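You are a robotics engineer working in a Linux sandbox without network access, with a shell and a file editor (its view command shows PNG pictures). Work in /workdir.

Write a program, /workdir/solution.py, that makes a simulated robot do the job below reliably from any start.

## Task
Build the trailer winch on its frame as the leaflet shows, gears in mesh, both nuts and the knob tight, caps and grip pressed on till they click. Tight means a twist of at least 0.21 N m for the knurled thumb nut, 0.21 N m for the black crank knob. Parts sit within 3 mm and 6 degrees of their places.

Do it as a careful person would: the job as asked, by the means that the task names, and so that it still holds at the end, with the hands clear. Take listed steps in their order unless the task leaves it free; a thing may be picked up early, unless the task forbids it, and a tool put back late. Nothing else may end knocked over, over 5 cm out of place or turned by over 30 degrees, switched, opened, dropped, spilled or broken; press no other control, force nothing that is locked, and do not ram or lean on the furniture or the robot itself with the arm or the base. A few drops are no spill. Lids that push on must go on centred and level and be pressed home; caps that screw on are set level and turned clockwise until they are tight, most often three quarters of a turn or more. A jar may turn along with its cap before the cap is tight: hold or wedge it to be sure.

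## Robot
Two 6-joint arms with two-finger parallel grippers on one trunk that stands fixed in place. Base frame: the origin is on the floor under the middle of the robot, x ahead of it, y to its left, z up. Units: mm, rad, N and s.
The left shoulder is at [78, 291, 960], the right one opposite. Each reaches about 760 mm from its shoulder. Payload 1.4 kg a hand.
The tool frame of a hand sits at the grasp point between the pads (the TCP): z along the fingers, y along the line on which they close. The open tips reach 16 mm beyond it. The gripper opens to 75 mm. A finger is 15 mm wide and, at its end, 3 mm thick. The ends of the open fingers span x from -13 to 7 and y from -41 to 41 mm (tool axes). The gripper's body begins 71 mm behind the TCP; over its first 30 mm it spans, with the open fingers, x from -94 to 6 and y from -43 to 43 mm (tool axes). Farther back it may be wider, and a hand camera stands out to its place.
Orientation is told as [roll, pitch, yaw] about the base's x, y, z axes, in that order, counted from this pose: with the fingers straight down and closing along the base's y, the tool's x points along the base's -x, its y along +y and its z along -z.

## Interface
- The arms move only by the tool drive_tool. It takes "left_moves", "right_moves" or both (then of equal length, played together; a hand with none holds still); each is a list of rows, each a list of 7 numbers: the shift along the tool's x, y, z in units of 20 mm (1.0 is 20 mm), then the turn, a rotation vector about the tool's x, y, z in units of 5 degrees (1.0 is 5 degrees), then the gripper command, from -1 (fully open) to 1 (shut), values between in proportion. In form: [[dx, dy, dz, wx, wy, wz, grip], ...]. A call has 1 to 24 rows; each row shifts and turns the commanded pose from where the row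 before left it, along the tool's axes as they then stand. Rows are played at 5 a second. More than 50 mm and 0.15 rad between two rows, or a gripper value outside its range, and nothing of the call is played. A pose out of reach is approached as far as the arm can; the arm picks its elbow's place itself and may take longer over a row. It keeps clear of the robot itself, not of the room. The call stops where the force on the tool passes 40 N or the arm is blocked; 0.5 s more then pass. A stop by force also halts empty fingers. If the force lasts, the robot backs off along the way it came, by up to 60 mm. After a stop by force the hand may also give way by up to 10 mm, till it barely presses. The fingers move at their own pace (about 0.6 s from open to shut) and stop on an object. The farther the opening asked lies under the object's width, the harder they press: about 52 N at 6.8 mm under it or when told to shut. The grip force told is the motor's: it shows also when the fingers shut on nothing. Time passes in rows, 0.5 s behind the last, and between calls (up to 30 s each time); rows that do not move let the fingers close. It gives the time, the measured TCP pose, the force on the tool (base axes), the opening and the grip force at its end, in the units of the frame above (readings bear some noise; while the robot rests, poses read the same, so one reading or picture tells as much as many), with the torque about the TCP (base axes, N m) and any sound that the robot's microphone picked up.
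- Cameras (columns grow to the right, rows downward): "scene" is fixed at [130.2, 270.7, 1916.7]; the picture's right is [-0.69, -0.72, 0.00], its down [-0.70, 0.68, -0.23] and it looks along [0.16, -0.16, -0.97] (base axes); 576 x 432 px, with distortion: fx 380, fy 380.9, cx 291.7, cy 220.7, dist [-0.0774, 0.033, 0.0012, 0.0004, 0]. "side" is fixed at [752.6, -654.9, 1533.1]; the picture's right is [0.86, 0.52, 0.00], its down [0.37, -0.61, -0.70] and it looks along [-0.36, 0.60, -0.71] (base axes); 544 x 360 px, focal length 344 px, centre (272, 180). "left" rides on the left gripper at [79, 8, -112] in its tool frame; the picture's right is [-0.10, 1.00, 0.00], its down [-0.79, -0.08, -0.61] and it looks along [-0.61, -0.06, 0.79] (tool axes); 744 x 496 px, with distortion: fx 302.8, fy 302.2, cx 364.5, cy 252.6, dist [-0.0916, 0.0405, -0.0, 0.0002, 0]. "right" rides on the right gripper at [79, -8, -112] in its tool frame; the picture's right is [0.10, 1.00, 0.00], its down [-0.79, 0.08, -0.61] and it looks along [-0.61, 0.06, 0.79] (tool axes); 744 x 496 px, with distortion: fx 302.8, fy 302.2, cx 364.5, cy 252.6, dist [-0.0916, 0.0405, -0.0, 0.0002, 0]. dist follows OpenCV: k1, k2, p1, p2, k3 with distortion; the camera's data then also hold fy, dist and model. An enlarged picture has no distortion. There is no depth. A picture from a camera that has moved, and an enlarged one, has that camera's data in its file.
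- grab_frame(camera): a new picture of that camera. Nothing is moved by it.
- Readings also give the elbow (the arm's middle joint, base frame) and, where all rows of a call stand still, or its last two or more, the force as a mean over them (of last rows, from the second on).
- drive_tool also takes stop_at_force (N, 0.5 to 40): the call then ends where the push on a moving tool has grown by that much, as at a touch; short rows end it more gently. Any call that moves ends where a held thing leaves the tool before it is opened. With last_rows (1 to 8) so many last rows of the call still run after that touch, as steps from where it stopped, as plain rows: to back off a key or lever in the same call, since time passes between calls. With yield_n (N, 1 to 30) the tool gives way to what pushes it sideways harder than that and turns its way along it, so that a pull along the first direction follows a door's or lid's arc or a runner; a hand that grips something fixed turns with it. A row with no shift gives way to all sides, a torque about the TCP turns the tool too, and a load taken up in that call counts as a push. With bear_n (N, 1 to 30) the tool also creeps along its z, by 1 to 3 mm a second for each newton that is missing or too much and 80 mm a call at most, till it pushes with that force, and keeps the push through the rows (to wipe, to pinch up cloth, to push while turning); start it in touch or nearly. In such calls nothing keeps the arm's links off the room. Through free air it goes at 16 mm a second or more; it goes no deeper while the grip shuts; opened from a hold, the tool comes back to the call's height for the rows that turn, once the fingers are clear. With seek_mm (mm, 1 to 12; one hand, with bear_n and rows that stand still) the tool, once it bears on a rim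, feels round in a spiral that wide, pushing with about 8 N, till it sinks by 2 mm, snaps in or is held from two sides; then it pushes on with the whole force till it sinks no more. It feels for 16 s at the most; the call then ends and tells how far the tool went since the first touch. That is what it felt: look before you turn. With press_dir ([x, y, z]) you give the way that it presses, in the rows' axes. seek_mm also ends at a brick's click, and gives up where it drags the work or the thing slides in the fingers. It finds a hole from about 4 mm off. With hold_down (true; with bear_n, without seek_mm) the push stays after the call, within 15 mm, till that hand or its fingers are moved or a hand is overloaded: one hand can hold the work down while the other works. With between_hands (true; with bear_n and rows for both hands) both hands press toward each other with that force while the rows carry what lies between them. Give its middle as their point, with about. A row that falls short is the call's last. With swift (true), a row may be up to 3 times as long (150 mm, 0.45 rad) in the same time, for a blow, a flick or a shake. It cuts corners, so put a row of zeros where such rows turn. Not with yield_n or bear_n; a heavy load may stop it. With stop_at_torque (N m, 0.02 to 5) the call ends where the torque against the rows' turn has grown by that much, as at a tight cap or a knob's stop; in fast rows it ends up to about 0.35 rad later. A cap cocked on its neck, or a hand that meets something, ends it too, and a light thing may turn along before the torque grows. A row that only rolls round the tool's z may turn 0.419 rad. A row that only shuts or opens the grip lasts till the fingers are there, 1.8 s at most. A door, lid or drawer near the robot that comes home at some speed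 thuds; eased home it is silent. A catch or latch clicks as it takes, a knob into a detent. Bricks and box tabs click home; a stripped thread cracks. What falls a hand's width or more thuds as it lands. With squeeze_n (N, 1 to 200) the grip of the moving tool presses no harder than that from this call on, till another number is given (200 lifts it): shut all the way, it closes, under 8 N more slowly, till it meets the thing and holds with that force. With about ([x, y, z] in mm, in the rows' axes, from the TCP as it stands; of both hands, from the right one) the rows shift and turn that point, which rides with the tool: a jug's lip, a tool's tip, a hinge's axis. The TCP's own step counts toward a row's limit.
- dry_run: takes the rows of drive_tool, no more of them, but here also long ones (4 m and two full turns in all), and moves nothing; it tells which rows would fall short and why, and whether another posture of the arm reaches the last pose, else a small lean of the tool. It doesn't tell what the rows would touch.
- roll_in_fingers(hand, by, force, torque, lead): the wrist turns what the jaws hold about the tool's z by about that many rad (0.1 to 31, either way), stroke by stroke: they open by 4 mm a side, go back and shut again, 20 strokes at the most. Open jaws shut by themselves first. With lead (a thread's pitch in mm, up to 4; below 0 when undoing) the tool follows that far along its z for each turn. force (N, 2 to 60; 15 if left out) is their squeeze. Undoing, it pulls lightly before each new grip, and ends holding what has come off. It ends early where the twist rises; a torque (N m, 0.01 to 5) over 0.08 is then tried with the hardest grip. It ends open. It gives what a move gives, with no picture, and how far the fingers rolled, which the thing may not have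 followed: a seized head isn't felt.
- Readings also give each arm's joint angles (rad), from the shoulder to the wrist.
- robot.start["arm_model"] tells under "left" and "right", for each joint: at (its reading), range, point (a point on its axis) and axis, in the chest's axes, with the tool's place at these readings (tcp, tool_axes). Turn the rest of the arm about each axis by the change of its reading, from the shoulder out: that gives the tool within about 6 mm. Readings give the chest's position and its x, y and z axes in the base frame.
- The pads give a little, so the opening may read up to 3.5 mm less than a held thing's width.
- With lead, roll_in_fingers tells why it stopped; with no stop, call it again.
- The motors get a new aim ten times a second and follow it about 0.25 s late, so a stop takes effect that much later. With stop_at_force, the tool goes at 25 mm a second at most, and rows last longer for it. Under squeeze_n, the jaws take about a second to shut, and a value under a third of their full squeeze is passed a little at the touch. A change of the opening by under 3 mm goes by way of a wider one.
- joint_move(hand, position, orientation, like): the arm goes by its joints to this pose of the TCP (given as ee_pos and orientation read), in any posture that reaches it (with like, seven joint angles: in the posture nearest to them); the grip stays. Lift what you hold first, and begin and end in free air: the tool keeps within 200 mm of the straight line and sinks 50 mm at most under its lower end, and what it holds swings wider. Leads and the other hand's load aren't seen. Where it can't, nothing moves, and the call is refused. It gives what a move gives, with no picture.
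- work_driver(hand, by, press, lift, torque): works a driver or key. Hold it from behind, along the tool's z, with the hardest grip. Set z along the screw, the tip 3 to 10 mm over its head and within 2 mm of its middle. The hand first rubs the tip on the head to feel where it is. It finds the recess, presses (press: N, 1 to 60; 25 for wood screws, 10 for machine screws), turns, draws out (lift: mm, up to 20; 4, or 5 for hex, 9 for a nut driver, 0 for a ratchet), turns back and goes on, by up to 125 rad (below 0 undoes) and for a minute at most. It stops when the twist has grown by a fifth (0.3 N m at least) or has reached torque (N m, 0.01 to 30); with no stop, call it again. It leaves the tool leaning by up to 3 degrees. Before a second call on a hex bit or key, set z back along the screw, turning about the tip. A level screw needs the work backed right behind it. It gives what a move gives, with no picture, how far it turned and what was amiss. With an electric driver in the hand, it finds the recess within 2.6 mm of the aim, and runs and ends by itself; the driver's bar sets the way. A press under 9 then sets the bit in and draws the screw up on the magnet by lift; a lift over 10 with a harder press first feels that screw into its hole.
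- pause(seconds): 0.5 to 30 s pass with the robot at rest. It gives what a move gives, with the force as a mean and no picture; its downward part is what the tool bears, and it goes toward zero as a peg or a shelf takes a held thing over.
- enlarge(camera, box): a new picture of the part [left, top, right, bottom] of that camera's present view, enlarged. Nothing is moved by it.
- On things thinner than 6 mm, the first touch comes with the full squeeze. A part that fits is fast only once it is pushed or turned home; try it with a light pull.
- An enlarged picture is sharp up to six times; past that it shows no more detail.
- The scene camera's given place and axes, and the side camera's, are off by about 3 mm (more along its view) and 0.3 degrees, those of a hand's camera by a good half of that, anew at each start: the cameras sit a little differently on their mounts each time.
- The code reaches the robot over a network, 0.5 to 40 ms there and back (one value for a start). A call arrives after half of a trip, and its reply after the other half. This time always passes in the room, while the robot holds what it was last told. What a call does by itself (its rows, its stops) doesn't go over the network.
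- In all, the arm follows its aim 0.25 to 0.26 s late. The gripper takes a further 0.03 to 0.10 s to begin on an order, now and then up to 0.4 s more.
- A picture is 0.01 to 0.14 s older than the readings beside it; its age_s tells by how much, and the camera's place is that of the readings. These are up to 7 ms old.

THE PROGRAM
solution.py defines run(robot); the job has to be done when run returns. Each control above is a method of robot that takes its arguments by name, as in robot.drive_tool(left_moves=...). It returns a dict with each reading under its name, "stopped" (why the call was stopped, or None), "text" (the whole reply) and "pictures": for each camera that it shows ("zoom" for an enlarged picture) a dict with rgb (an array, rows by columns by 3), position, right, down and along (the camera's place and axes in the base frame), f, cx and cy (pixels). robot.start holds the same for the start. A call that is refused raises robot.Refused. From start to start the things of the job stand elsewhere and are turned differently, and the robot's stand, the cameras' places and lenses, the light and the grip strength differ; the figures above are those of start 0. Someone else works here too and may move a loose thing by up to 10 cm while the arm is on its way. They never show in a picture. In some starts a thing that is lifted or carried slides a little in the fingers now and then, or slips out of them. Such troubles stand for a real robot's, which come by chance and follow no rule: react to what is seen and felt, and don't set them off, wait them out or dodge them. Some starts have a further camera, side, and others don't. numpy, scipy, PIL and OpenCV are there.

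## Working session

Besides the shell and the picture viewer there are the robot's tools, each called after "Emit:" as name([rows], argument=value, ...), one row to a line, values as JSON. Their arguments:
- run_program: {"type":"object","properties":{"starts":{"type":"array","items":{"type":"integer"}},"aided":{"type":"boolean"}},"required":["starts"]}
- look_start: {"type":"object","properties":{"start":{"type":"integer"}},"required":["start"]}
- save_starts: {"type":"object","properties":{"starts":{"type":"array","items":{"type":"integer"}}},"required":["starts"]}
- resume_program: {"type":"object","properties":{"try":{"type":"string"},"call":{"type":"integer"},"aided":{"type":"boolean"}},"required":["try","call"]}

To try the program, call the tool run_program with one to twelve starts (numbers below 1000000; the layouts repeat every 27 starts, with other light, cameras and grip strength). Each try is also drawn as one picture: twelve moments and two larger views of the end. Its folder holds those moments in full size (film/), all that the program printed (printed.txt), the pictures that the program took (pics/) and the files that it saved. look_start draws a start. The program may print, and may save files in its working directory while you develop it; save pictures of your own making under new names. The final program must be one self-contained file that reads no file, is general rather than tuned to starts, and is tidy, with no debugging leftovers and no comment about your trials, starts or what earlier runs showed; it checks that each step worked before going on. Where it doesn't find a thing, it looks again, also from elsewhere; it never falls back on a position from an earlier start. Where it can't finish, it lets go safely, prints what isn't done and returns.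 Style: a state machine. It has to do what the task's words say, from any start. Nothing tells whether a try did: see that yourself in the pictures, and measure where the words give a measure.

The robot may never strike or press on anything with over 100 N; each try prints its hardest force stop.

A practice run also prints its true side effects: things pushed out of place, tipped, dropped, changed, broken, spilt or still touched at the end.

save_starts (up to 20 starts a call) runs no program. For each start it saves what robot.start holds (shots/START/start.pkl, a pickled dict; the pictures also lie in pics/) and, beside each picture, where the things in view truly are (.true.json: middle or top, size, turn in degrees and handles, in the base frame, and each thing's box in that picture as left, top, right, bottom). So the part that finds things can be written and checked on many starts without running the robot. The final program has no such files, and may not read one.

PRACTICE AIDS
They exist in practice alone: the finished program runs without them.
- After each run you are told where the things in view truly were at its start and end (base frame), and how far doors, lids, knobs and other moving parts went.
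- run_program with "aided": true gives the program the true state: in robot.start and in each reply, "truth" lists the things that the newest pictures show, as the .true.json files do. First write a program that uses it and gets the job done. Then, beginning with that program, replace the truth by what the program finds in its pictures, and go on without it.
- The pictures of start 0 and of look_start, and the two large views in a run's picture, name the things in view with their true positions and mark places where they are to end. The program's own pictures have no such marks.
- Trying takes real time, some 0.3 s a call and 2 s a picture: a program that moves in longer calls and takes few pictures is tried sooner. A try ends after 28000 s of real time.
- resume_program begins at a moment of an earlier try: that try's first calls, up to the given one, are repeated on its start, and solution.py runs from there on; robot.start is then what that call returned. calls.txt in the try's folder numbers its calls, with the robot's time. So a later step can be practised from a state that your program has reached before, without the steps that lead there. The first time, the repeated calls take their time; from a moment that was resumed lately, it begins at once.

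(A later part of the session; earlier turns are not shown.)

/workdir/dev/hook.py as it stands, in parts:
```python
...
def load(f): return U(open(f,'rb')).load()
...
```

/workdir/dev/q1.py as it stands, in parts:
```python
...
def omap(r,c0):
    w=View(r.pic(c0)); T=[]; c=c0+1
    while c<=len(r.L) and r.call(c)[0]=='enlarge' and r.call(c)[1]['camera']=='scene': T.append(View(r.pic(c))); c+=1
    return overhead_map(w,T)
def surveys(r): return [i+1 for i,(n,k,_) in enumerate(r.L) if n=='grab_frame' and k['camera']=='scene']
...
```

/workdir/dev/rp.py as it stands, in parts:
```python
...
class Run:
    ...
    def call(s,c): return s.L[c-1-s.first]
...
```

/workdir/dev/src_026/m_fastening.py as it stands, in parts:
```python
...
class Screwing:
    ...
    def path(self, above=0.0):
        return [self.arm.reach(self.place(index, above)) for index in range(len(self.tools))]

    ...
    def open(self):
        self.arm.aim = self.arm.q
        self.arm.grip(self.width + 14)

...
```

```bash
cd /workdir; cat src/d_vision.py src/e_survey.py
```

```text
from c_parts import *


# ------------------------------------------------------------------ vision

# Ranges of log(red / green), log(green / blue) and log(brightness), less the bench's.
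GLARE = ((0.02, 0.22), (-0.13, 0.45), (0.55, 3))
COLOURS = {
    "bench": [((-0.04, 0.035), (-0.055, 0.035), (-3, 0.3))],
    "white": [((0.03, 0.14), (-0.18, 0.03), (0.1, 3))],
    "black": [((0.08, 0.22), (-0.38, -0.08), (-3, 0.1))],
    "steel": [((0.04, 0.22), (-0.38, -0.05), (-3, 3))],
    "red": [((0.45, 1.3), (-0.2, 0.05), (-3, 3))],
    "blue": [((-0.5, 0.0), (-0.9, -0.3), (-3, 3))],
    "yellow": [((0.1, 0.33), (0.45, 1.1), (-3, 3))],
    "wood": [((0.2, 0.33), (0.12, 0.26), (-3, 3))],
    "brass": [((0.05, 0.31), (0.24, 0.55), (-3, 3)), GLARE],
    "bronze": [((0.25, 0.55), (0.08, 0.45), (-3, 3)), GLARE],
}


class View:
    """A picture with its lens, and the pose that its camera is believed to have."""

    def __init__(self, picture):
        self.rgb = np.asarray(picture["rgb"], np.float32)
        self.size = np.array(self.rgb.shape[1::-1])
        self.focal = np.array([picture["f"], picture.get("fy", picture["f"])])
        self.centre = np.array([picture["cx"], picture["cy"]]) - 0.5
        self.dist = np.array(picture.get("dist", np.zeros(5)), float)
        u, _, v = np.linalg.svd(np.array([picture[k] for k in ("right", "down", "along")]).T)
        self.camera = pose(picture["position"], u @ v)
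        self._grain = {}

    def shrink(self, share):
        size = np.rint(self.size * min(share, 1)).astype(int)
        self.rgb = cv2.resize(self.rgb, size, interpolation=cv2.INTER_AREA)
        self.focal = self.focal * size / self.size
        self.centre = (self.centre + 0.5) * size / self.size - 0.5
        self.size = size

    def pixels(self, points):
        return self.lens(apply(inv(self.camera), points))

    def lens(self, local):
        xy = local[..., :2] / np.maximum(local[..., 2:], 1.0)
        if self.dist.any():
            k1, k2, p1, p2, k3 = self.dist
            x, y = xy[..., 0], xy[..., 1]
            r2 = np.minimum(x * x + y * y, 9)
            gain = 1 + r2 * (k1 + r2 * (k2 + r2 * k3))
            xy = np.stack([x * gain + 2 * p1 * x * y + p2 * (r2 + 2 * x * x),
                           y * gain + p1 * (r2 + 2 * y * y) + 2 * p2 * x * y], -1)
        return xy * self.focal + self.centre

    def ground(self, pixels, z):
        """Where the rays through these pixels of an undistorted picture reach that height."""
        xy = (np.asarray(pixels, float) - self.centre) / self.focal
        rays = np.concatenate([xy, np.ones_like(xy[..., :1])], -1) @ self.camera[:3, :3].T
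        return self.camera[:3, 3] + rays * (z - self.camera[2, 3]) / rays[..., 2:]

    def inside(self, pixels, margin=4):
        return np.all((pixels >= margin) & (pixels <= self.size - 1 - margin), -1)

    def sample(self, pixels, image=None):
        grid = np.asarray(pixels, np.float32).reshape(len(pixels), -1, 2)
        out = cv2.remap(self.rgb if image is None else image, grid, None,
                        cv2.INTER_LINEAR, borderMode=cv2.BORDER_REPLICATE)
        return out.reshape(*pixels.shape[:-1], -1)

    def tones(self):
        red, green, blue = np.log(cv2.blur(self.rgb, (3, 3)) + 8).transpose(2, 0, 1)
        tones = np.dstack([red - green, green - blue, (red + green + blue) / 3])
        few = tones[::4, ::4].reshape(-1, 3)
        bench = (few[:, 0] < 0.02) & (few[:, 1] > 0.02) & (few[:, 1] - few[:, 0] > 0.1)
        return tones - np.median(few[bench] if bench.any() else few, 0)

    @staticmethod
    def likeness(tones, colour):
        """How much these tones are of that colour, from 0 to 1."""
        beyond = [functools.reduce(np.maximum, (np.maximum(low - tones[..., i], tones[..., i] - high)
                                                for i, (low, high) in enumerate(box)))
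                  for box in COLOURS[colour]]
        return np.clip(1 - np.min(beyond, 0) / 0.03, 0, 1)

    def colour_match(self, thing):
        return np.mean([
            self.likeness(self.sample(self.pixels(apply(thing.pose, points)), self.tones),
                          colour).mean() for colour, points in thing.shape.patches] or [1])

    def edge_field(self):
        """Sharp edges at each pixel, as cos and sin of the doubled angle; shadows are soft."""
        field = sharp = 0
        for channel in cv2.split(cv2.GaussianBlur(self.rgb, (0, 0), 0.9)):
            gx, gy = (cv2.Sobel(channel, -1, *order, scale=0.125) for order in ((1, 0), (0, 1)))
            field += np.dstack([gx * gx - gy * gy, 2 * gx * gy])
            sharp += sum(g * (g - 1.15 * cv2.GaussianBlur(g, (0, 0), 2.5)) for g in (gx, gy))
        sharp = np.maximum(sharp, 0)
        peak = cv2.dilate(sharp, np.ones((3, 3), np.uint8))
        return unit(field) * (sharp / (peak + 12.0))[..., None]

    def grain(self, blur):
        if blur not in self._grain:
            self._grain[blur] = cv2.GaussianBlur(self.edge_field, (0, 0), blur) * (0.6 + 0.7 * blur)
        return self._grain[blur]

    def edges_of(self, things, others=(), gap=3.0):
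        """The things' edges that show in this picture: points, directions and owners."""
        eye = self.camera[:3, 3]
        found = [(np.zeros((0, 3)), np.zeros((0, 3)), np.zeros(0, int))]
        for index, thing in enumerate(things):
            points, ways = thing.shape.edges_from(apply(inv(thing.pose), eye))
            points, ways = apply(thing.pose, points), ways @ thing.pose[:3, :3].T
            at = self.pixels(points)
            keep = self.inside(at) & ((points - eye) @ self.camera[:3, 2] > 25)
            run = norm(self.pixels(points + ways * thing.shape.spacing) - at) * keep
            keep &= np.diff(np.floor(np.cumsum(run) / gap), prepend=0) > 0
            found.append((points[keep], ways[keep], np.full(keep.sum(), index)))
        points, ways, owner = (np.concatenate(part) for part in zip(*found))
        for index, thing in enumerate([*things, *(t for t in others if t not in things)]):
            back = inv(thing.pose)
            keep = ~thing.shape.hides(apply(back, points), apply(back, eye), -0.3)
            points, ways, owner = points[keep], ways[keep], owner[keep]
        return points, ways, owner

    def normals(self, points, ways):
        at = self.pixels(points)
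        along = unit(self.pixels(points + ways * 0.2) - at)
        return at, along[..., ::-1] * (1, -1)

    def support(self, points, ways, blur=0.8):
        """How well the picture bears out each edge point, from -1 to 1."""
        at, n = self.normals(points, ways)
        field = self.sample(at, self.grain(blur))
        agree = field[..., 0] * (n[..., 0] ** 2 - n[..., 1] ** 2) + field[..., 1] * 2 * n.prod(-1)
        return np.minimum(agree, 1) * self.inside(at, 1)

    def backing(self, thing, others=(), blur=0.8):
        points, ways, _ = self.edges_of([thing], others)
        return self.support(points, ways, blur).mean() if len(points) > 8 else 0.0

    def crossings(self, at, normal, reach):
        """Offset of the likeliest edge across each point, and how sure that is."""
        steps = np.arange(-reach - 2, reach + 2.1, 0.5)
        line = at[:, None] + normal[:, None] * steps[:, None]
        along = normal[:, None, ::-1] * (1, -1)
        profile = sum(self.sample(line + along * k) for k in (-1.2, 0, 1.2)) / 3
        slope = norm(profile[:, 3:] - profile[:, :-3])
        left, middle, right = slope[:, :-2], slope[:, 1:-1], slope[:, 2:]
        bend = np.minimum(left - 2 * middle + right, -1e-3)
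        offset = steps[2:-3] + 0.25 + np.clip(0.25 * (left - right) / bend, -0.25, 0.25)
        merit = np.where((middle >= left) & (middle > right), middle, 0)
        choice = np.argmax(merit ** 0.7 * np.exp(-1.2 * (offset / reach) ** 2), 1)
        rows = np.arange(len(at))
        strength = merit[rows, choice]
        return offset[rows, choice], strength ** 2 / (strength ** 2 + 14.0 ** 2)


@dataclass
class Fit:
    step: np.ndarray      # moves the edges, in the pivot's axes, onto the picture's
    spread: np.ndarray    # the covariance that is left
    support: float


def edge_slopes(view, points, ways, pivot):
    """How many pixels each edge point moves across its edge with a motion about the pivot."""
    at, normal = view.normals(points, ways)
    probes = np.diag([0.01] * 3 + [1e-4] * 3)
    return np.stack([np.sum((view.pixels(apply(pivot @ nudge(d) @ inv(pivot), points)) - at)
                            * normal, 1) / d.max() for d in probes], 1)


def search(view, points, ways, pivot, doubt):
    """The motion about the pivot, within the doubt, that lays the edges best on the picture."""
    thin = np.s_[::len(points) // 200 + 1]
    points, ways = points[thin], ways[thin]
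    root = np.linalg.cholesky(doubt)
    _, sizes, modes = np.linalg.svd(edge_slopes(view, points, ways, pivot) @ root, False)
    sizes = np.maximum(sizes / np.sqrt(len(points)), 1e-6)
    stride = 1.2
    while np.prod(2 * np.rint(3 * sizes / stride) + 1) > 5000:
        stride *= 1.2
    counts = np.rint(3 * sizes / stride)
    tries = np.array(list(itertools.product(*(np.arange(-n, n + 1) for n in counts))))
    tries = tries * stride / sizes
    local, local_ways = apply(inv(pivot), points), ways @ pivot[:3, :3]
    while True:
        steps = tries @ modes @ root.T
        axes = (pivot[:3, :3] @ Rotation.from_rotvec(steps[:, 3:]).as_matrix()).transpose(0, 2, 1)
        support = view.support(local @ axes + apply(pivot, steps[:, None, :3]),
                               local_ways @ axes, max(round(0.7 * stride), 0.8)).mean(1)
        order = np.argsort(0.003 * np.sum(tries ** 2, 1) - support)[:40]
        if stride < 1.3:
            return steps[order[0]]
        stride /= 2
        splits = [(-1, 1) if size > stride / 4 else (0,) for size in sizes]
        offsets = np.array(list(itertools.product(*splits))) * stride / sizes / 2
        tries = (tries[order, None] + offsets).reshape(-1, 6)


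def align(view, points, ways, pivot, doubt, step, reaches=(4, 3, 2, 2)):
    """Refines a motion about the pivot that moves the edges, as one body, onto the picture's."""
    prior = np.linalg.inv(doubt)

    def moved():
        motion = pivot @ nudge(step) @ inv(pivot)
        return apply(motion, points), ways @ motion[:3, :3].T

    for reach in reaches:
        at, normal = view.normals(*moved())
        offset, sure = view.crossings(at, normal, reach)
        sure = sure * view.inside(at, 2)
        slopes = edge_slopes(view, *moved(), pivot @ pose(step[:3]))
        change = np.zeros(6)
        for scale in (0.6, 0.35, 0.25, 0.25):
            rest = (offset - slopes @ change) / (scale * reach)
            weighted = slopes.T * sure / (1 + rest ** 2 / 2) ** 2
            information = weighted @ slopes + prior
            change = np.linalg.solve(information, weighted @ offset - prior @ step)
        step = step + change
    return Fit(step, np.linalg.inv(information), float(view.support(*moved()).mean()))
from d_vision import *

# ------------------------------------------------------------------ survey

AREA = np.array([[200.0, -560.0], [1000.0, 800.0]])
MAP_SCALE = 1.4    # pixels to a mm
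# A round mark on each kind of thing: its middle, the radii of its edges, a colour and its radius.
MARKS = {
    "frame": ((*BEARING, 0), [7.25], "white", 45),
    "plate": ((*BEARING, 4), [9.85], "white", 17),
    "drum": ((0, 0, 51), [10.7, 27], "blue", 19),
    "cheek": ((0, 0, 2), [40], "brass", 30),
    "block": ((0, 0, 20), [], "wood", 21),
    "washer": ((0, 0, 2.5), [7.15, 16], "white", 11.5),
    "knob": ((0, 0, 16), [4.8, 8.4], "black", 11.5),
    "pawl": ((0, 0, 10), [4.55, 9], "red", 6.8),
    "bush": ((0, 0, 12.6), [7.3, 14], "bronze", 10.2),
    "nut": ((0, 0, 14), [5, 14.2], "brass", 9),
    "tube": ((0, 0, 70), [4.6, 9.5], "white", 7),
    "crank": ((0, 0, 10), [5.5], "white", 9),
    "ring": ((0, 0, 10), [8.5], "steel", 12),
    "blue cap": ((0, 0, 13), [11.3], "blue", 6),
    "yellow cap": ((0, 0, 11), [8], "yellow", 4),
    "grip": ((0, 0, 64), [13.2], "black", 8),
}
# How the round parts lie when they have fallen over: the height of the middle, and the axis's lean.
LYING = {"tube": (9.5, 90), "grip": (13.4, 90), "shaft": (11, 95.2), "nut": (14.8, 90), "bush": (14, 90),
         "knob": (15.5, 90), "blue cap": (11.5, 90), "yellow cap": (8, 90)}


def overhead_map(whole, tiles):
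    """The enlarged tiles joined into one picture, as a camera looking straight down sees it."""
    eye = whole.camera[:3, 3]
    height, width = np.rint(np.ptp(AREA, axis=0) * MAP_SCALE).astype(int)
    row, column = np.mgrid[4:height:8, 4:width:8] / MAP_SCALE
    ground = np.dstack([AREA[1, 0] - row, AREA[1, 1] - column, np.full(row.shape, BENCH_Z)])

    def pixels_in(view):
        return cv2.resize(view.pixels(ground).astype(np.float32), (width, height))

    at = pixels_in(whole)
    coarse, shown = whole.sample(at), whole.inside(at)
    rgb = coarse.copy()
    for tile in tiles:
        at = pixels_in(tile)
        inside = tile.inside(at, 1)
        if inside.any():
            rgb[inside] = tile.sample(at)[inside]
            rgb[inside] *= np.median((coarse[inside] + 1) / (rgb[inside] + 1), 0)
    cy, cx = (AREA[1] - eye[:2]) * MAP_SCALE
    rgb[~shown] = 0
    return View(dict(rgb=rgb, f=(eye[2] - BENCH_Z) * MAP_SCALE, cx=cx, cy=cy, position=eye,
                     right=(0, -1, 0), down=(-1, 0, 0), along=(0, 0, -1)))


def mark_strength(view, kind):
    """How much each pixel of the map looks like the middle of that kind's mark."""
    (_, _, z), radii, colour, colour_radius = MARKS[kind]
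    scale = view.focal[0] / (view.camera[2, 3] - BENCH_Z - z)
    half = int(max(*radii, colour_radius, 0) * scale) + 3
    y, x = np.mgrid[-half:half + 1, -half:half + 1]

    def ring(radius):
        weight = np.exp(-(np.hypot(x, y) - radius * scale) ** 2)
        return weight / weight.sum()

    strength = 0.1
    if radii:
        rings, angle = np.mean([ring(r) for r in radii], 0), 2 * np.arctan2(y, x)
        strength += sum(cv2.filter2D(view.grain(0.8)[..., i], -1, rings * wave(angle))
                        for i, wave in enumerate((np.cos, np.sin)))
    tint = cv2.filter2D(view.likeness(view.tones, colour), -1, ring(colour_radius))
    return strength * (0.2 + tint ** 2)


def best_yaw(view, thing, centre, others=(), yaws=None):
    """The thing's pose after that turn about an upright through `centre` which fits best."""
    if yaws is None:
        period = PERIODS.get(thing.kind, 0.01)
        yaws = np.arange(0, period, 1.5 / np.ptp(thing.shape.bounds[:, 0]))
    poses = [turned(thing.pose, centre, rot(thing.pose[:3, 2] * yaw)) for yaw in yaws]
    return max(poses, key=lambda p: view.backing(Thing(thing.kind, p), others, 1.3))


def find(view, kind, free, foot):
    """What may be things of that kind standing on the free part of the map, each with its merit."""
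    if kind not in MARKS:
        return []
    mark = np.array(MARKS[kind][0], float)
    strength = mark_strength(view, kind) * free
    found, best = [], strength.max()
    while len(found) < 5 and strength.max() > 0.5 * best:
        row, column = np.unravel_index(np.argmax(strength), strength.shape)
        share = strength[row, column] / best
        cv2.circle(strength, (column, row), int(12 * MAP_SCALE), 0, -1)
        centre = view.ground((column, row), foot + mark[2])
        thing = Thing(kind, best_yaw(view, Thing(kind, pose(centre - mark)), centre))
        fit = align(view, *view.edges_of([thing], gap=1.5)[:2], thing.pose,
                    spread(2, 2, 0.01, 1e-4, 1e-4, 0.1), np.zeros(6))
        thing.correct(fit.step)
        found.append((share * fit.support * (0.3 + 0.7 * view.colour_match(thing)), thing))
    note("find", kind, np.round([f[0] for f in found], 2))
    return found


def likeliest(found, count):
    return [thing for merit, thing in sorted(found, key=lambda f: -f[0])[:count] if merit > 0.2]


def hull_of(view, points):
    return cv2.convexHull(np.rint(view.pixels(points)).clip(-9999, 9999).astype(np.int32))


def cover(view, free, thing):
    """Takes what the thing hides off the free part of the map."""
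    rods = [[(*p, z) for p in circle(radius + 1, (x, y))[::4] for z in (foot, top)]
            for x, y, radius, foot, top in thing.shape.rods]
    boxes = [list(itertools.product(*box.reshape(2, 3).T)) for box in thing.shape.boxes]
    for corners in rods + boxes:
        cv2.fillConvexPoly(free, hull_of(view, apply(thing.pose, corners)), 0)


def outlines(mask, width):
    """The outlines of the mask's patches that are wider than that, the largest first."""
    kernel = cv2.getStructuringElement(cv2.MORPH_ELLIPSE, (int(width * MAP_SCALE) | 1,) * 2)
    mask = cv2.morphologyEx(mask.astype(np.uint8), cv2.MORPH_OPEN, kernel)
    found, _ = cv2.findContours(mask, cv2.RETR_EXTERNAL, cv2.CHAIN_APPROX_NONE)
    return sorted(found, key=cv2.contourArea, reverse=True)


def overlap(view, thing, outline):
    """How well the thing's silhouette and that patch of the map cover each other, from 0 to 1."""
    beside, patch = np.ones(view.rgb.shape[:2], np.uint8), np.zeros(view.rgb.shape[:2], np.uint8)
    cover(view, beside, thing)
    cv2.fillPoly(patch, [outline], 1)
    return np.sum(patch > beside) / np.sum(patch >= beside)


def find_lying(view, kind, free):
    """What may be parts of that kind that have fallen over, each with its merit."""
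    if kind not in LYING:
        return []
    (height, lean), size, found = LYING[kind], np.ptp(SHAPES[kind].bounds, axis=0), []
    odd = cv2.blur(view.likeness(view.tones, "bench"), (3, 3)) < 0.3
    for outline in outlines(free & odd, 7)[:12]:
        box = view.ground(cv2.boxPoints(cv2.minAreaRect(outline)), BENCH_Z + height)
        sides = box - np.roll(box, 1, 0)
        if not 0.6 < norm(sides).max() / size.max() < 1.5:
            continue
        for way in sides[np.abs(norm(sides) / size[2] - 1.05) < 0.5]:
            pivot, doubt = upright(*box.mean(0), bearing(way)), spread(size[2] / 16, 1, 0.01, 1e-4, 1e-4, 4 / size.max())
            place = pivot @ pose(axes=ry(lean * DEG)) @ pose(-UP * size[2] / 2)
            points, ways, _ = view.edges_of([Thing(kind, place)], gap=1.5)
            if len(points) > 12:
                fit = align(view, points, ways, pivot, doubt, search(view, points, ways, pivot, doubt))
                thing = Thing(kind, pivot @ nudge(fit.step) @ inv(pivot) @ place)
                found.append(((0.2 + 0.6 * fit.support) * overlap(view, thing, outline), thing))
                note("  lying", kind, thing.at, fit.support, found[-1][0])
    return found


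def find_bench(view):
    """The bench's top on the map, less the leaflet; its corners; and the leaflet."""
    green = view.likeness(view.tones, "bench") > 0.5
    rim = cv2.convexHull(outlines(green, 8)[0])
    free = cv2.fillConvexPoly(np.zeros(green.shape, np.uint8), rim, 1)
    sheet = max(outlines(free & ~green, 30)[:2], key=lambda o: -o[:, 0, 1].mean())
    cv2.fillPoly(free, [sheet], 0)
    points = view.ground(sheet[:, 0], BENCH_Z)
    chords = [(a, b) for a, b in zip(points[::10], np.roll(points, -300, 0)[::10])
              if unit(b - a)[1] < -0.8]
    on_line = max((np.abs((points - a) @ unit(np.cross(UP, b - a))) < 2 for a, b in chords),
                  key=np.sum)
    foot = points[on_line]
    left, right = foot[np.argmax(foot[:, 1])], foot[np.argmin(foot[:, 1])]
    leaflet = Thing("leaflet", upright(*(left + right) / 2, bearing(right - left)))
    corners = view.ground(cv2.boxPoints(cv2.minAreaRect(rim)), BENCH_Z)[:, :2]
    return free, corners, leaflet
```

```bash
cd /workdir; cat src/h_scene.py; cat dev/q1.py dev/r7.py; ls dev/maps
```

```text
from g_arm import *

# ------------------------------------------------------------------- scene

FOOT_HEIGHTS = {"frame": FRAME_HEIGHT, "plate": 14.0, "washer": 19.0, "shaft": 4.0}
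PAIRS = ("washer", "nut", "tube")
FINEST = 4.5    # pixels to a mm; finer pictures show more than the shapes know of
ENOUGH = 0.2    # the support from which a thing counts as seen


def standing_doubt(thing, shift, rise=0.15, lean=0.001):
    """The doubt about a thing that rests within about that shift of its place."""
    length = np.ptp(thing.shape.bounds[:, 2 * thing.lying])
    turn = shift / length if thing.kind in PERIODS or thing.lying else 1e-3
    carry = adjoint(pose(UP * thing.lying * length / 2, thing.pose[:3, :3].T))
    return carry @ spread(shift, shift, rise, lean, lean, turn) @ carry.T


def corners_of(thing):
    return apply(thing.pose, list(itertools.product(*thing.shape.bounds.T)))


def sight_floor(view, points):
    """A pivot on the line of sight to these points, and the errors that one picture leaves there."""
    centre = points.mean(0)
    sight = centre - view.camera[:3, 3]
    across = unit(np.cross(view.camera[:3, 1], sight))
    pivot = pose(centre, np.c_[across, np.cross(unit(sight), across), unit(sight)])
    size = np.sqrt(np.mean(norm(points - centre) ** 2))
    error = np.hypot(0.12, 0.25 * norm(sight) / view.focal[0])
    return pivot, spread(1, 1, 0.7 * norm(sight) / size, 1.5 / size, 1.5 / size, 1 / size) * error ** 2


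class Scene:
    """What is known of the bench and the arms, and the looking that keeps it true."""

    def __init__(self, robot):
        self.robot = robot
        self.tracker = Tracker()
        self.arms = [Arm(robot, hand, self.tracker) for hand in SIDES]
        self.arms[1].partner, self.arms[0].partner = self.arms
        self.things = []
        self.leaflet = self.corners = None

    def all(self, *kinds):
        return [thing for thing in self.things if thing.kind in kinds]

    def one(self, kind):
        return self.all(kind)[0]

    def add(self, thing, doubt):
        self.things.append(thing)
        self.tracker.enter(thing, doubt)

    def obstacles(self, *left_out):
        fixed = [self.leaflet, Thing("trunk", np.eye(4))]
        return [thing for thing in self.things + fixed if thing and thing not in left_out]

    def screens(self):
        """All that may hide something from a camera."""
        return self.things + [piece for arm in self.arms for piece in arm.gripper()]

    # -- the camera overhead

    def overhead(self):
        whole = View(self.robot.grab_frame(camera="scene")["pictures"]["scene"])
        ground = np.mgrid[200:841:20, -560:801:20, 740:801:60].reshape(3, -1).T
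        at = whole.pixels(ground)
        at, size = at[whole.inside(at, 0)], whole.size // 4
        low, tiles = np.floor(at.min(0)), []
        for cell in np.unique((at - low) // (size - 4), axis=0):
            corner = np.clip(low + cell * (size - 4) - 2, 0, whole.size - size)
            tiles.append(self.enlarge("scene", np.r_[corner, corner + size]))
        return overhead_map(whole, tiles)

    def enlarge(self, camera, box):
        reply = self.robot.enlarge(camera=camera, box=[int(edge) for edge in box])
        return View(reply["pictures"]["zoom"])

    def lacking(self, kind):
        return 1 + (kind in PAIRS) - len(self.all(kind))

    def survey(self, sought):
        """Finds all that is not built in; of the sought kind, it keeps only what it sees."""
        view = self.overhead()
        free, self.corners, self.leaflet = find_bench(view)
        loose = [t for t in self.things if t.kind != "frame" and (not t.carrier or t.carrier in self.all("block"))]
        for thing in self.things:
            if thing not in loose:
                cover(view, free, thing)
        self.things = [t for t in self.things if t not in loose or t.kind != sought]
        for kind in MARKS:
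            known = [thing for thing in self.all(kind) if thing in loose]
            wanted = self.lacking(kind) + len(known)
            if not wanted or kind == sought and kind in LYING:
                continue
            for new in likeliest(find(view, kind, free, BENCH_Z + FOOT_HEIGHTS.get(kind, 0)), wanted):
                cover(view, free, new)
                if known and (not self.lacking(kind) or min(norm(old.at - new.at) for old in known) < 10):
                    self.renew(known, new)
                else:
                    self.add(new, standing_doubt(new, 1.5))
        if self.lacking("frame"):
            raise Lost("the frame is not in sight")
        for _ in range(self.lacking(sought)):
            self.seek(view, sought)
        self.add_holders()

    def renew(self, known, new):
        """Moves the nearest of the known things to where the new one was found."""
        thing = min(known, key=lambda old: norm(old.at - new.at))
        known.remove(thing)
        thing.local = new.local
        self.tracker.enter(thing, standing_doubt(thing, 1.5))

    def seek(self, view, kind):
        """Looks on a map for a thing of that kind: on the bench, on the frame, or fallen over."""
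        frame = self.one("frame")
        bench, deck = np.zeros((2, *view.rgb.shape[:2]), np.uint8)
        cv2.fillConvexPoly(bench, hull_of(view, np.c_[self.corners, np.full(4, BENCH_Z)]), 1)
        bench = cv2.erode(bench, np.ones((17, 17), np.uint8))
        cv2.fillConvexPoly(deck, hull_of(view, apply(frame.pose, np.c_[rounded(250, 114), np.zeros(4)])), 1)
        for thing in (*self.things, self.leaflet):
            if thing.kind not in ("stand", "rack") or kind in LYING:
                cover(view, bench, thing)
            if thing is not frame:
                cover(view, deck, thing)
        for thing in likeliest(find(view, kind, bench, BENCH_Z + FOOT_HEIGHTS.get(kind, 0))
                               + find(view, kind, deck, frame.at[2]) + find_lying(view, kind, bench), 1):
            self.add(thing, standing_doubt(thing, 2.0))

    def add_holders(self):
        """Adds what follows from the things found: the holders, and the shaft in its block."""
        washers = [washer.at for washer in self.all("washer") if not washer.carrier]
        if self.lacking("stand") and len(washers) == 2:
            stand = Thing("stand", upright(*np.mean(washers, 0)[:2], BENCH_Z, bearing(np.subtract(*washers))))
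            self.add(stand, standing_doubt(stand, 1.5))
        if self.lacking("rack") and self.all("plate"):
            rack = Thing("rack", raised(self.one("plate").pose, -FOOT_HEIGHTS["plate"]))
            self.add(rack, standing_doubt(rack, 2.0))
        if self.lacking("shaft") and self.all("block"):
            shaft = Thing("shaft", pose(UP * FOOT_HEIGHTS["shaft"]), self.one("block"))
            self.add(shaft, spread(0.4, 0.4, 0.3, 0.01, 0.01, 0.01))

    # -- the cameras on the hands

    def picture(self, arm, points=None):
        """A hand's picture, enlarged round these points; and its camera's pose on the eye."""
        view, lens = None, arm.lens
        arm.rest()
        arm.partner.rest()
        if points is not None:
            at = lens.lens(apply(inv(arm.eye.pose @ arm.mount), points)).clip(0, lens.size)
            half = lens.size * np.clip(((np.ptp(at, axis=0) + 16) / lens.size).max(), 1 / 6, 1) / 2
            middle = np.clip((at.min(0) + at.max(0)) / 2, half, lens.size - half)
            if half[0] < 0.35 * lens.size[0]:
                view = self.enlarge(arm.hand, np.r_[middle - half, middle + half])
        view = view or View(self.robot.grab_frame(camera=arm.hand)["pictures"][arm.hand])
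        arm.observe(view.camera @ inv(arm.mount))
        view.eye, view.mount = arm.eye, arm.mount
        if points is not None:
            view.shrink(FINEST * norm(np.mean(points, 0) - self.aimed(view).camera[:3, 3]) / view.focal[0])
        view.screens = [t for t in self.screens() if t.kind != "palm" or norm(t.at - arm.at) > 1]
        return self.aimed(view)

    @staticmethod
    def aimed(view):
        view.camera = view.eye.pose @ view.mount
        return view

    def match(self, view, things, extra=None):
        """Fits the things, as one body, to the picture. Gives the support and what to accept."""
        points, ways, _ = self.aimed(view).edges_of(things, view.screens)
        if len(points) < 12:
            return 0.0, None
        pivot, floor = sight_floor(view, points)
        slopes = np.mean([self.tracker.slopes(thing, view.eye, pivot) for thing in things], 0)
        doubt = self.tracker.expect(slopes) + floor * len(things)
        if extra is not None:
            carry = adjoint(inv(pivot) @ things[0].pose)
            doubt = doubt + carry @ extra @ carry.T
        fit = align(view, points, ways, pivot, doubt, search(view, points, ways, pivot, doubt))
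        oddness = fit.step @ np.linalg.solve(doubt, fit.step)
        note("   fit", [t.kind for t in things][:2], len(points), "sup %.2f odd %.1f" % (fit.support, oddness),
             fit.step * (1, 1, 1, 57.3, 57.3, 57.3), "wide" if extra is not None else "")
        return fit.support - 0.002 * oddness * max(1, 120 / len(points)), (slopes, fit.step, doubt, fit.spread)

    def sight(self, view, thing, extra=None):
        """Updates on the thing if it shows; `extra` is how far it may have moved unnoticed."""
        support, finding = self.match(view, [thing])
        if extra is not None:
            wider, other = self.match(view, [thing], extra)
            if wider > max(ENOUGH, 1.12 * support + 0.02):
                self.tracker.loosen(thing, extra)
                self.tracker.accept(*other)
                self.tracker.loosen(thing, extra / 16)
                support, finding = self.match(view, [thing])
        if support > ENOUGH:
            self.tracker.accept(*finding)
        return support

    def find_among(self, view, thing, poses):
        """Moves the thing's model to that one of these poses which fits the picture best."""
        def support(place):
            self.tracker.hand_over(thing, thing.carrier, place)
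            return self.match(view, [thing])[0]

        self.tracker.hand_over(thing, thing.carrier, max(poses, key=support))

    def find_turn(self, view, thing):
        """Finds how the thing is turned about its axis and, if it has fallen over, which end is which."""
        if thing.lying:
            middle = apply(thing.pose, thing.shape.bounds.mean(0))
            self.find_among(view, thing, [thing.pose, turned(thing.pose, middle, rz(np.pi))])
        if thing.kind not in PERIODS:
            return
        period = PERIODS[thing.kind]
        count = int(period / (12 * DEG)) + 1
        self.tracker.loosen(thing, spread(0, 0, 0, 0, 0, period / count / 3))
        yaws = wrap(np.arange(count) * period / count, period)
        self.find_among(view, thing, [thing.pose @ pose(axes=rz(yaw)) for yaw in yaws])

    def look_at(self, arm, thing, extra=None, any_turn=False):
        view = self.picture(arm, corners_of(thing))
        if any_turn:
            self.find_turn(view, thing)
        support = self.sight(view, thing, extra)
        show(self.aimed(view), [thing])  # DEV
        return support > ENOUGH

    def look_around(self, arm, together=False):
        """Takes the arm's bearings from all that stands in its wide view."""
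        view = self.picture(arm)
        standing = [t for t in self.things if t.carrier is None and t.kind not in ("rack", "shaft")]
        if together:
            support, finding = self.match(view, standing)
            if support > 0.5 * ENOUGH:
                self.tracker.accept(*finding)
        owner = self.aimed(view).edges_of(standing, view.screens)[2]
        counts = np.bincount(owner, minlength=len(standing))
        supports = {standing[i]: self.sight(view, standing[i]) for i in np.argsort(-counts) if counts[i] > 30}
        show(self.aimed(view), standing)  # DEV
        return supports

    def look_at_fingers(self, arm):
        """Learns how the camera sits on its hand."""
        fingers = arm.gripper()[:2]
        edges = [(apply(f.pose, f.shape.rims[:, 0]), f.shape.rims[:, 1] @ f.pose[:3, :3].T) for f in fingers]
        points, ways = (np.vstack(part) for part in zip(*edges))
        view = self.picture(arm, points)
        pivot, floor = sight_floor(view, points)
        slopes = self.tracker.slopes(arm, arm.eye, pivot)
        doubt = self.tracker.expect(slopes) + floor
        fit = align(view, points, ways, pivot, doubt, search(view, points, ways, pivot, doubt))
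        note("fingers", arm.hand, fit.support, fit.step)
        if fit.support > ENOUGH:
            self.tracker.accept(slopes, fit.step, doubt, fit.spread)
from rp import *
def omap(r,c0):
    w=View(r.pic(c0)); T=[]; c=c0+1
    while c<=len(r.L) and r.call(c)[0]=='enlarge' and r.call(c)[1]['camera']=='scene': T.append(View(r.pic(c))); c+=1
    return overhead_map(w,T)
def surveys(r): return [i+1 for i,(n,k,_) in enumerate(r.L) if n=='grab_frame' and k['camera']=='scene']
def crop(m,p,h=60,z=4):
    u,v=m.pixels(np.array(p,float)).astype(int); return cv2.resize(np.clip(m.rgb[max(v-h,0):v+h,max(u-h,0):u+h,::-1],0,255).astype(np.uint8),None,fx=z,fy=z,interpolation=cv2.INTER_CUBIC)
if __name__=='__main__':
    r=Run('023_start6'); m=omap(r,surveys(r)[0]); cv2.imwrite('/tmp/a.png',crop(m,(532,151,750)))
    free,_,_=find_bench(m); import e_survey; e_survey.note=print
    s=mark_strength(m,'ring'); u,v=m.pixels(np.array((532,151,750.))).astype(int); print(s[v-20:v+20,u-20:u+20].max(),(s*free).max())
    free[:]=0; free[v-20:v+20,u-20:u+20]=1; find(m,'ring',free)
    j=np.unravel_index(np.argmax(s*free),s.shape); c=m.ground(j[::-1],750); print(m.sample(m.pixels(np.c_[circle(12,c[:2]),np.full(90,750)])[::10],m.tones))
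from q1 import *
import e_survey
rows=[]
for n in['026_start11','026_start16','026_start12','026_start14']:
    r=Run(n); m=omap(r,surveys(r)[0]); free,_,_=find_bench(m); row=[]
    F=find(m,'bush',free,740)[:3]
    for merit,t in F:
        f=free*0; u,v=m.pixels(t.at+12*UP).astype(int); f[v-8:v+8,u-8:u+8]=1
        nm,nt=find(m,'nut',f,740)[0]; bm,bt=find(m,'bush',f,740)[0]
        tones=m.sample(m.pixels(apply(t.pose,np.c_[circle(10.2),np.full(90,12.6)])),m.tones)
        print(n,t.at.round(),'%.2f bush %.2f nut %.2f'%(merit,bm,nm),np.median(tones,0),m.colour_match(bt),m.colour_match(nt))
        row.append(crop(m,t.at+12*UP,36,4))
    rows.append(np.vstack(row))
cv2.imwrite('/workdir/view/r7a.png',np.hstack(rows))
100.pkl
101.pkl
102.pkl
103.pkl
104.pkl
105.pkl
106.pkl
107.pkl
108.pkl
109.pkl
110.pkl
111.pkl
```

```bash
cd /workdir; cat src/c_parts.py; cat dev/hook.py dev/drv.py
```

```text
from b_shapes import *

# ------------------------------------------------------------------- parts
# A thing's origin is at its foot, on the axis of its hole. The frame's lies on top of its
# plate, with x from the left stud to the right one.

FRAME_HEIGHT = 24.0
LEFT_STUD, AXLE, BEARING, RIGHT_STUD = (-105, 0), (-30, 0), (32.5, 0), (105, 0)
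PAWL_POST, STOP_PIN = (72, -20), (52, -31)
CRANK_PIN = (115, 0)
STAND_PEGS = ((-28, 0), (28, 0))


def frame_shape():
    s = Shape(1.0).slab(270, 120, 3, -FRAME_HEIGHT, -4).slab(249.8, 113.9, 12, -4, 0)
    s.rim(rounded(55, 14, 0, (62, 40)), 0.3).holes(0, 7.25, at=BEARING)
    for screw in itertools.product((-110, 110), (-44, 44)):
        s.holes(1.5, 4.4, at=screw)
    for stud in (LEFT_STUD, RIGHT_STUD):
        s.pin(4, 0, 84.7, 2.5, 3, stud)
    s.pin(6, 0, 83.5, 4.8, 1.2, AXLE).pin(3, 0, 19.3, 2.2, 0.8, STOP_PIN)
    s.pin(8, 0, 11.7, 7.3, 0.8, PAWL_POST).pin(4, 11.7, 29.6, 3, 1.2, PAWL_POST)
    return s.paint("white", rounded(230, 104, 20), 0)


def drum_shape():
    s = Shape().prism(gear(40, 52.5, 47, (0.08, 0.205, 0.32)), 0, 8).core(47, 0, 8)
    s.rod(27, 8, 51).holes(51, 10.7, 7.15)
    return s.paint("brass", circle(41), 8).paint("blue", circle(19), 51)


def shaft_shape():
    s = Shape().rod(7, 0, 16).prism(gear(10, 15, 9.4, (0.05, 0.19, 0.3), 90 * DEG), 16, 26)
    s.core(9.4, 16, 26).prism(hexagon(15), 26, 37).core(7.5, 26, 37).rod(7, 37, 110)
    return s.prism(hexagon(10), 110, 119).core(5, 110, 119).pin(3.75, 119, 130, 2.5, 1.5)


def ring_shape():
    s = Shape().prism(toothed(12, [(0, 18), (0.06, 14.6)]), 0, 10).core(14.6, 0, 10)
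    return s.rim(hexagon(16.3), 10).paint("steel", circle(12), 10)


def pawl_shape():
    outline = np.vstack([polar(9, np.linspace(-129.5, 129.5, 60) * DEG), (-34.9, 1), (-34.9, -1)])
    s = Shape().prism(outline, 0, 10).core(9, 0, 10).holes(10, 4.55)
    for x, half in ((-14, 5), (-22, 3.4), (-29, 2), (-34.5, 0.9)):
        s.box((x, -half, 0), (0, half, 10))
    return s.paint("red", np.vstack([circle(6.8), rounded(18, 2, 1, (-17, 0))]), 10)


def plate_shape():
    s = Shape(1.0).slab(250, 48, 12, 0, 4)
    for at, radius in ((LEFT_STUD, 4.5), (AXLE, 6.3), (BEARING, 9.85), (RIGHT_STUD, 4.5)):
        s.holes(4, radius, at=at)
    return s.paint("white", rounded(230, 36, 15), 4)


def crank_shape():
    outline = rounded(138.3, 26, 6.3, (56.15, 0))
    outline[:, 1] -= 2.9 * np.sign(outline[:, 1]) * (outline[:, 0] > 50)
    s = Shape().prism(outline, 0, 10).rim(hexagon(10.6), 10).pin(5, 10, 50, 4.2, 1, CRANK_PIN)
    s.box((-11, -11.3, 0), (50, 11.3, 10)).box((40, -9.6, 0), (122, 9.6, 10))
    return s.paint("white", rounded(85, 10, 5, (55, 0)), 10)


def nut_shape():
    s = Shape().rod(9, 0, 5).rim(circle(14.35), 5.05, -1).flank(14.8, 5, 13).core(14.5, 5, 12.6)
    return s.core(13.2, 5, 14).holes(14, 5, 13.6).paint("brass", circle(9), 14)


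def knob_shape():
    s = Shape().rod(9, 0, 5).rim(lobed(17, 3), 4.5, -1).rim(lobed(17, 3), 15.8)
    for lobe in polar(11.8, np.arange(18, 360, 72) * DEG):
        s.flank(6, 5, 15, lobe).core(5.9, 5.3, 14.5, lobe)
    s.core(14, 4.5, 15.8).holes(16, 8.4, 5.05)
    return s.paint("black", circle(11), 16).paint("brass", circle(6.6), 16)


def cap_shape(radius, bore, top, end, taper, colour):
    s = Shape().pin(radius, 0, top, end, taper).rim(circle(bore), 0, -1)
    return s.paint(colour, circle(radius / 2), top)


def stand_shape():
    s = Shape(1.0).slab(100, 40, 0, 0, 6)
    for peg in STAND_PEGS:
        s.core(9, 6, 19, peg).pin(5.1, 19, 25.2, 4, 1, peg)
    return s.paint("wood", rounded(10, 30, 5), 6)


def rack_shape():
    s = Shape(1.0).box((-67, -10, 0), (67, 10, 6))
    return s.slab(12, 80, 0, 0, 14, (-67, 0)).slab(12, 80, 0, 0, 14, (67, 0))


def leaflet_shape():
    s = Shape()
    for z in range(0, 300, 30):
        s.box((-220, 0.45 * z - 2, z), (220, 250, z + 30))
    return s


# A finger's cross-sections in tool axes: z, least x and thickness.
FINGER = np.array([(16, -5, 3.2), (4, -16, 4.8), (-11, -29, 7.5), (-25, -42, 12.5), (-39, -60, 17.5),
                   (-50, -96, 22.5), (-66, -96, 23)], float)


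def finger_shape(side):
    s = Shape()
    for wire in (((-41.7, 1.57, -24.8), (-16.2, -0.13, 3.2)), ((-3.4, 0, 15.95), (4.6, 0, 15.95)),
                 ((6.6, 0.3, 14.85), (6.6, 2.4, 14.85)), ((6.1, 4.78, 4.2), (6.1, 7.44, -10.8)),
                 ((6.1, 8.1, -12.8), (6.1, 13.1, -24.8))):
        s.wire(*np.multiply(wire, (1, side, 1)))
    for sections in (FINGER[:3], FINGER[2:5], FINGER[4:]):
        s.hull([(x, side * y, z) for z, back, thick in sections for x in (back, 7) for y in (0, thick)])
    return s


def palm_shape():
    s = Shape().box((-95, -44, -91), (7, 44, -66)).core(32, -200, -91, (-44, 0))
    return s.box((68, -25, -142), (104, 25, -104)).box((0, -16, -130), (70, 16, -100))


SHAPES = {
    "finger": finger_shape(1),
    "thumb": finger_shape(-1),
    "palm": palm_shape(),
    "frame": frame_shape(),
    "washer": Shape().rod(16, 0, 2.5).holes(2.5, 7.15).paint("white", circle(11.5), 2.5),
    "drum": drum_shape(),
    "cheek": Shape().rod(40, 0, 1.8).rod(12.85, 1.8, 12).holes(12, 7.1)
                    .paint("brass", circle(30), 1.8),
    "shaft": shaft_shape(),
    "ring": ring_shape(),
    "pawl": pawl_shape(),
    "yellow cap": cap_shape(8, 4.2, 11.6, 7.35, 1.5, "yellow"),
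    "tube": Shape().rod(9.5, 0, 70).holes(70, 4.6).paint("white", circle(7), 70),
    "plate": plate_shape(),
    "bush": Shape().rod(9, 0, 3.6).rod(14, 3.6, 12.6).holes(12.6, 7.3)
                   .paint("bronze", circle(10.2), 12.6),
    "nut": nut_shape(),
    "blue cap": cap_shape(11.5, 6.2, 13.2, 10.9, 1.5, "blue"),
    "crank": crank_shape(),
    "knob": knob_shape(),
    "grip": cap_shape(13.4, 5.5, 66, 10.7, 4, "black").rim(circle(13.4), 62, -1),
    "stand": stand_shape(),
    "rack": rack_shape(),
    "block": Shape(1.0).slab(50, 50, 0, 0, 20).paint("wood", circle(20), 20),
    "leaflet": leaflet_shape(),
    "trunk": Shape().box((-200, -420, 0), (165, 420, 1300)),
}
# The turn after which a thing looks the same again; the others are round.
PERIODS = {kind: degrees * DEG for kind, degrees in dict(
    frame=360, drum=9, shaft=180, ring=60, pawl=360, plate=360, crank=360, knob=72,
    stand=180, rack=180, block=90).items()}


@dataclass(eq=False)
class Thing:
    kind: str
    local: np.ndarray         # its pose on its carrier
    carrier: object = None    # an arm, another thing, or None for the bench

    @property
    def shape(self):
        return SHAPES[self.kind]

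    @property
    def pose(self):
        return self.local if self.carrier is None else self.carrier.pose @ self.local

    @property
    def at(self):
        return self.pose[:3, 3]

    @property
    def lying(self):
        return lean_of(self.pose) > 1

    def slopes(self):
        """How it moves in the base frame with each of its unknowns."""
        return adjoint(self.pose)

    def correct(self, step):
        self.local = self.local @ nudge(step)
"""Development harness: call log, notes with sim time, overlays."""
import sys,os,pickle,time,json,glob,importlib
sys.path[:0]=['/workdir/src','/workdir/dev']
import numpy as np,cv2
np.set_printoptions(precision=2,suppress=True,linewidth=200)
class Log:
    def __init__(s,robot): s.r=robot; s.log=[]; s.start=robot.start; s.Refused=robot.Refused; s.time=robot.start['time_s']; s.truth=robot.start.get('truth'); s.count=0
    def __getattr__(s,n):
        if n.startswith('__'): raise AttributeError(n)
        def f(**k):
            if s.time>CAP: raise TimeoutError('sim cap')
            r=getattr(s.r,n)(**k); s.count+=1; s.log.append((n,k,{a:b for a,b in r.items() if a!='pictures'})); s.time=r.get('time_s',s.time)
            if r.get('truth'): s.truth=r['truth']
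            odd=[l for l in r['text'].split('\n') if n not in('enlarge','grab_frame') and l and not l.startswith(('left_','right_','time_s','chest','left joints allow','right joints allow'))]
            odd=[l for l in odd if 'stops so far' not in l and 'every row is in reach' not in l]
            if odd: note('  REPLY',*odd)
            return r
        return f
    def save(s): pickle.dump(s.log,open('log.pkl','wb'))
R=None; F=None; CAP=3600
def note(*a):
    global F
    if F is None: F=open('notes.txt','w')
    print(f'[{R.count} {R.time:.0f}]' if R else '',*a,file=F,flush=True)
import a_geometry; a_geometry.note=note
def attach(robot):
    global R; R=Log(robot); return R
def show(view,things,tag=''):
    from util import draw
    os.makedirs('ov',exist_ok=True)
    if R and R.truth and len(things)<6:
        for t in things:
            G=[g for g in R.truth if NAMES.get(t.kind,'#') in g['name']]
            if G:
                o={'pawl':-13,'crank':56}.get(t.kind,0); c=a_geometry.apply(t.pose,(o,0,t.shape.height/2)); g=min(G,key=lambda g:np.linalg.norm(c-g['centre']))
                from c_parts import PERIODS
                note('     TRUTH',t.kind,'err',c-g['centre'],'yaw %.1f'%(np.degrees(a_geometry.wrap(a_geometry.yaw_of(t.pose)-np.radians(g['yaw']),PERIODS[t.kind])) if t.kind in PERIODS else 0),g['centre'],g['foot_top_z'],'lean %.1f'%np.degrees(a_geometry.lean_of(t.pose)))
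    with open('obs.pkl','ab') as f: pickle.dump((R.count,view.camera,[(t.kind,t.pose,type(t.carrier).__name__) for t in things],[(t.kind,t.pose) for t in getattr(view,'screens',()) if t not in things]),f)
    cv2.imwrite(f'ov/{R.count if R else 0:04d}_{things[0].kind.replace(" ","")}{tag}.jpg',draw(view,things,getattr(view,'screens',())),[1,90])
a_geometry.show=show
class P(pickle.Pickler):
    def persistent_id(s,o): return 'robot' if isinstance(o,Log) else None
class U(pickle.Unpickler):
    def persistent_load(s,i): return R
def last_reading():
    for n,k,r in reversed(R.log):
        if 'left_ee_pos' in r: return r
    return R.start
def checkpoint(obj,label=''):
    os.makedirs('ck',exist_ok=True); r=last_reading(); name=f'ck/{R.count:04d}'
    with open(name+'.pkl','wb') as f: P(f).dump(obj)
    json.dump([R.count,R.time,r['left_ee_pos']+r['right_ee_pos']],open(name+'.json','w')); note('CHECKPOINT',label); R.save()
def start_number(): return int(os.getcwd().split('start')[-1].split('_')[0])
def restore():
    if R.start['time_s']<1: return None
    best=[]
    for f in glob.glob(f'/workdir/runs/*_start{start_number()}/ck/*.json')+glob.glob(f'/workdir/runs/*_start{start_number()}_*/ck/*.json'):
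        c,t,p=json.load(open(f)); best.append((round(abs(t-R.start['time_s'])+np.abs(np.array(p)-(R.start['left_ee_pos']+R.start['right_ee_pos'])).sum(),1),f,c))
    d,f,R.count=min(best); note('RESTORED',f,d)
    return U(open(f[:-4]+'pkl','rb')).load()
def load(f): return U(open(f,'rb')).load()
a_geometry.checkpoint=checkpoint
NAMES={'washer':'washer','drum':'strap drum','cheek':'cheek','shaft':'pinion','ring':'ratchet','pawl':'red pawl','tube':'tube','plate':'side plate','bush':'bush','crank':'winch crank','nut':'thumb nut','knob':'knob','yellow cap':'yellow'}
import sys; sys.path.insert(0,'/workdir/dev')
import hook,traceback
from n_main import *
SUB={}
SKIP=('ring','yellow cap','bush','nut','blue cap','cheek','washer','knob')
def run(robot):
    robot=hook.attach(robot)
    real=Builder.give_up
    def give_up(b):
        if b.todo and b.step.kind in SKIP and len(b.todo)>1 and not any(a.held for a in b.scene.arms):
            note('SKIPPED',b.step.kind); print('skipped',b.step.kind,b.mishaps[-1])
            if b.fitting: b.done.append(b.thing)
            b.todo.pop(0); b.fitting=None; b.mishaps=[]; b.tried=[]; return b.recover
        return real(b)
    Builder.give_up=give_up
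    try:
        st=hook.restore()
        if st is None:
            b=Builder(robot); name='survey'
            if hook.start_number() in SUB: b.todo=[STEPS[i] for i in SUB[hook.start_number()]]
        else: b,name=st
        b.run(getattr(b,name))
    except Exception: note(traceback.format_exc()); print(traceback.format_exc()[-300:])
    finally: robot.save()
```

```bash
cd /workdir/dev; cat rp.py; ls ../runs | tail -32 | tr '\n' ' '; cat > mk_maps.py <<'E'
from q1 import *
import glob,os,pickle
for d in sorted(glob.glob('/workdir/runs/02[3-6]_start*')):
    n=os.path.basename(d); s=int(n.split('start')[1])
    if os.path.exists(f'maps/{s}.pkl'): continue
    try:
        r=Run(n); c=surveys(r)[0]; m=omap(r,c)
        tr=r.call(c)[2].get('truth')
        print(n,c,None if tr is None else len(tr))
        if tr:
            m.rgb=cv2.imencode('.png',np.clip(m.rgb,0,255).astype(np.uint8))[1]
            pickle.dump((m,tr),open(f'maps/{s}.pkl','wb'))
    except Exception as e: print(n,'ERR',e)
E
python3 mk_maps.py; python3 - <<'E'
import sys; sys.path[:0]=['/workdir/dev','/workdir/src']
import hook,pickle
from e_survey import *
m,t=pickle.load(open('/workdir/dev/maps/100.pkl','rb'))
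for g in t: print(g['name'],g['centre'],g['yaw'])
E
```

```text
"""Replay helpers: pictures of a run by call number."""
import sys; sys.path[:0]=['/workdir/src','/workdir/dev']
import pickle,glob,json,hook,a_geometry
a_geometry.note=lambda *a:None; a_geometry.show=lambda *a:None
from n_main import *
from PIL import Image
class Run:
    def __init__(s,name,first=0):
        s.dir='/workdir/runs/'+name; s.L=pickle.load(open(s.dir+'/log.pkl','rb')); s.first=first
        J=sorted((f for f in glob.glob(s.dir+'/pics/*.json') if 'true' not in f and '/000_' not in f),key=lambda f:int(f.split('/')[-1].split('_')[0]))
        s.files=dict(zip([i+1+first for i,(n,k,r) in enumerate(s.L) if n in('enlarge','grab_frame')],J))
    def call(s,c): return s.L[c-1-s.first]
    def pic(s,c):
        d=json.load(open(s.files[c])); d['rgb']=np.array(Image.open(s.files[c][:-4]+'png').convert('RGB')); return d
    def state(s,c): return hook.load(s.dir+'/ck/%04d.pkl'%c)[0]
    def view(s,scene,c):
        arm=scene.arms[s.call(c)[1]['camera']=='right']; v=View(s.pic(c)); arm.observe(v.camera@inv(arm.mount)); v.eye,v.mount=arm.eye,arm.mount
        for k in range(c,s.first,-1):
            if 'left_ee_pos' in s.call(k)[2]: arm.width=s.call(k)[2][arm.hand+'_grip_width']; arm.partner.read(s.call(k)[2]); break
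        v.screens=[t for t in scene.screens() if t.kind!='palm' or norm(t.at-arm.at)>1]; return arm,scene.aimed(v)
023_start4 023_start6 023_start9 024_start0 024_start14 024_start18 024_start2 024_start9 025_start14 025_start18 025_start4 025_start9 026_start10 026_start11 026_start12 026_start13 026_start14 026_start15 026_start16 026_start18 027_start100 027_start101 027_start102 027_start103 027_start104 027_start105 027_start106 027_start107 027_start108 027_start109 027_start110 027_start111 023_start0 3 16
023_start1 3 16
023_start14 3 16
023_start18 3 16
023_start19 3 16
023_start25 3 16
023_start3 3 16
023_start4 3 16
023_start6 3 16
023_start9 3 16
024_start2 3 16
026_start10 3 16
026_start11 3 16
026_start12 3 16
026_start13 3 16
026_start15 3 16
026_start16 3 16
nylon thrust washer [334.0, 388.0, 760.0] -103.0
nylon thrust washer [322.0, 333.0, 760.0] -103.0
geared strap drum [584.0, 197.0, 765.0] 19.0
drum cheek [616.0, 376.0, 746.0] -5.0
pinion shaft [489.0, -30.0, 809.0] -96.0
ratchet ring [292.0, 83.0, 745.0] 157.0
red pawl [572.0, -60.0, 745.0] -178.0
spacer tube [497.0, -274.0, 775.0] -81.0
spacer tube [595.0, -212.0, 775.0] 50.0
upper side plate [463.0, 496.0, 756.0] -89.0
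bronze bush [731.0, 493.0, 746.0] 174.0
winch crank [374.0, -82.0, 765.0] -24.0
knurled thumb nut [594.0, -274.0, 747.0] -8.0
knurled thumb nut [715.0, -103.0, 747.0] 33.0
black crank knob [352.0, 130.0, 748.0] 180.0
yellow pawl cap [569.0, 98.0, 746.0] 140.0
```

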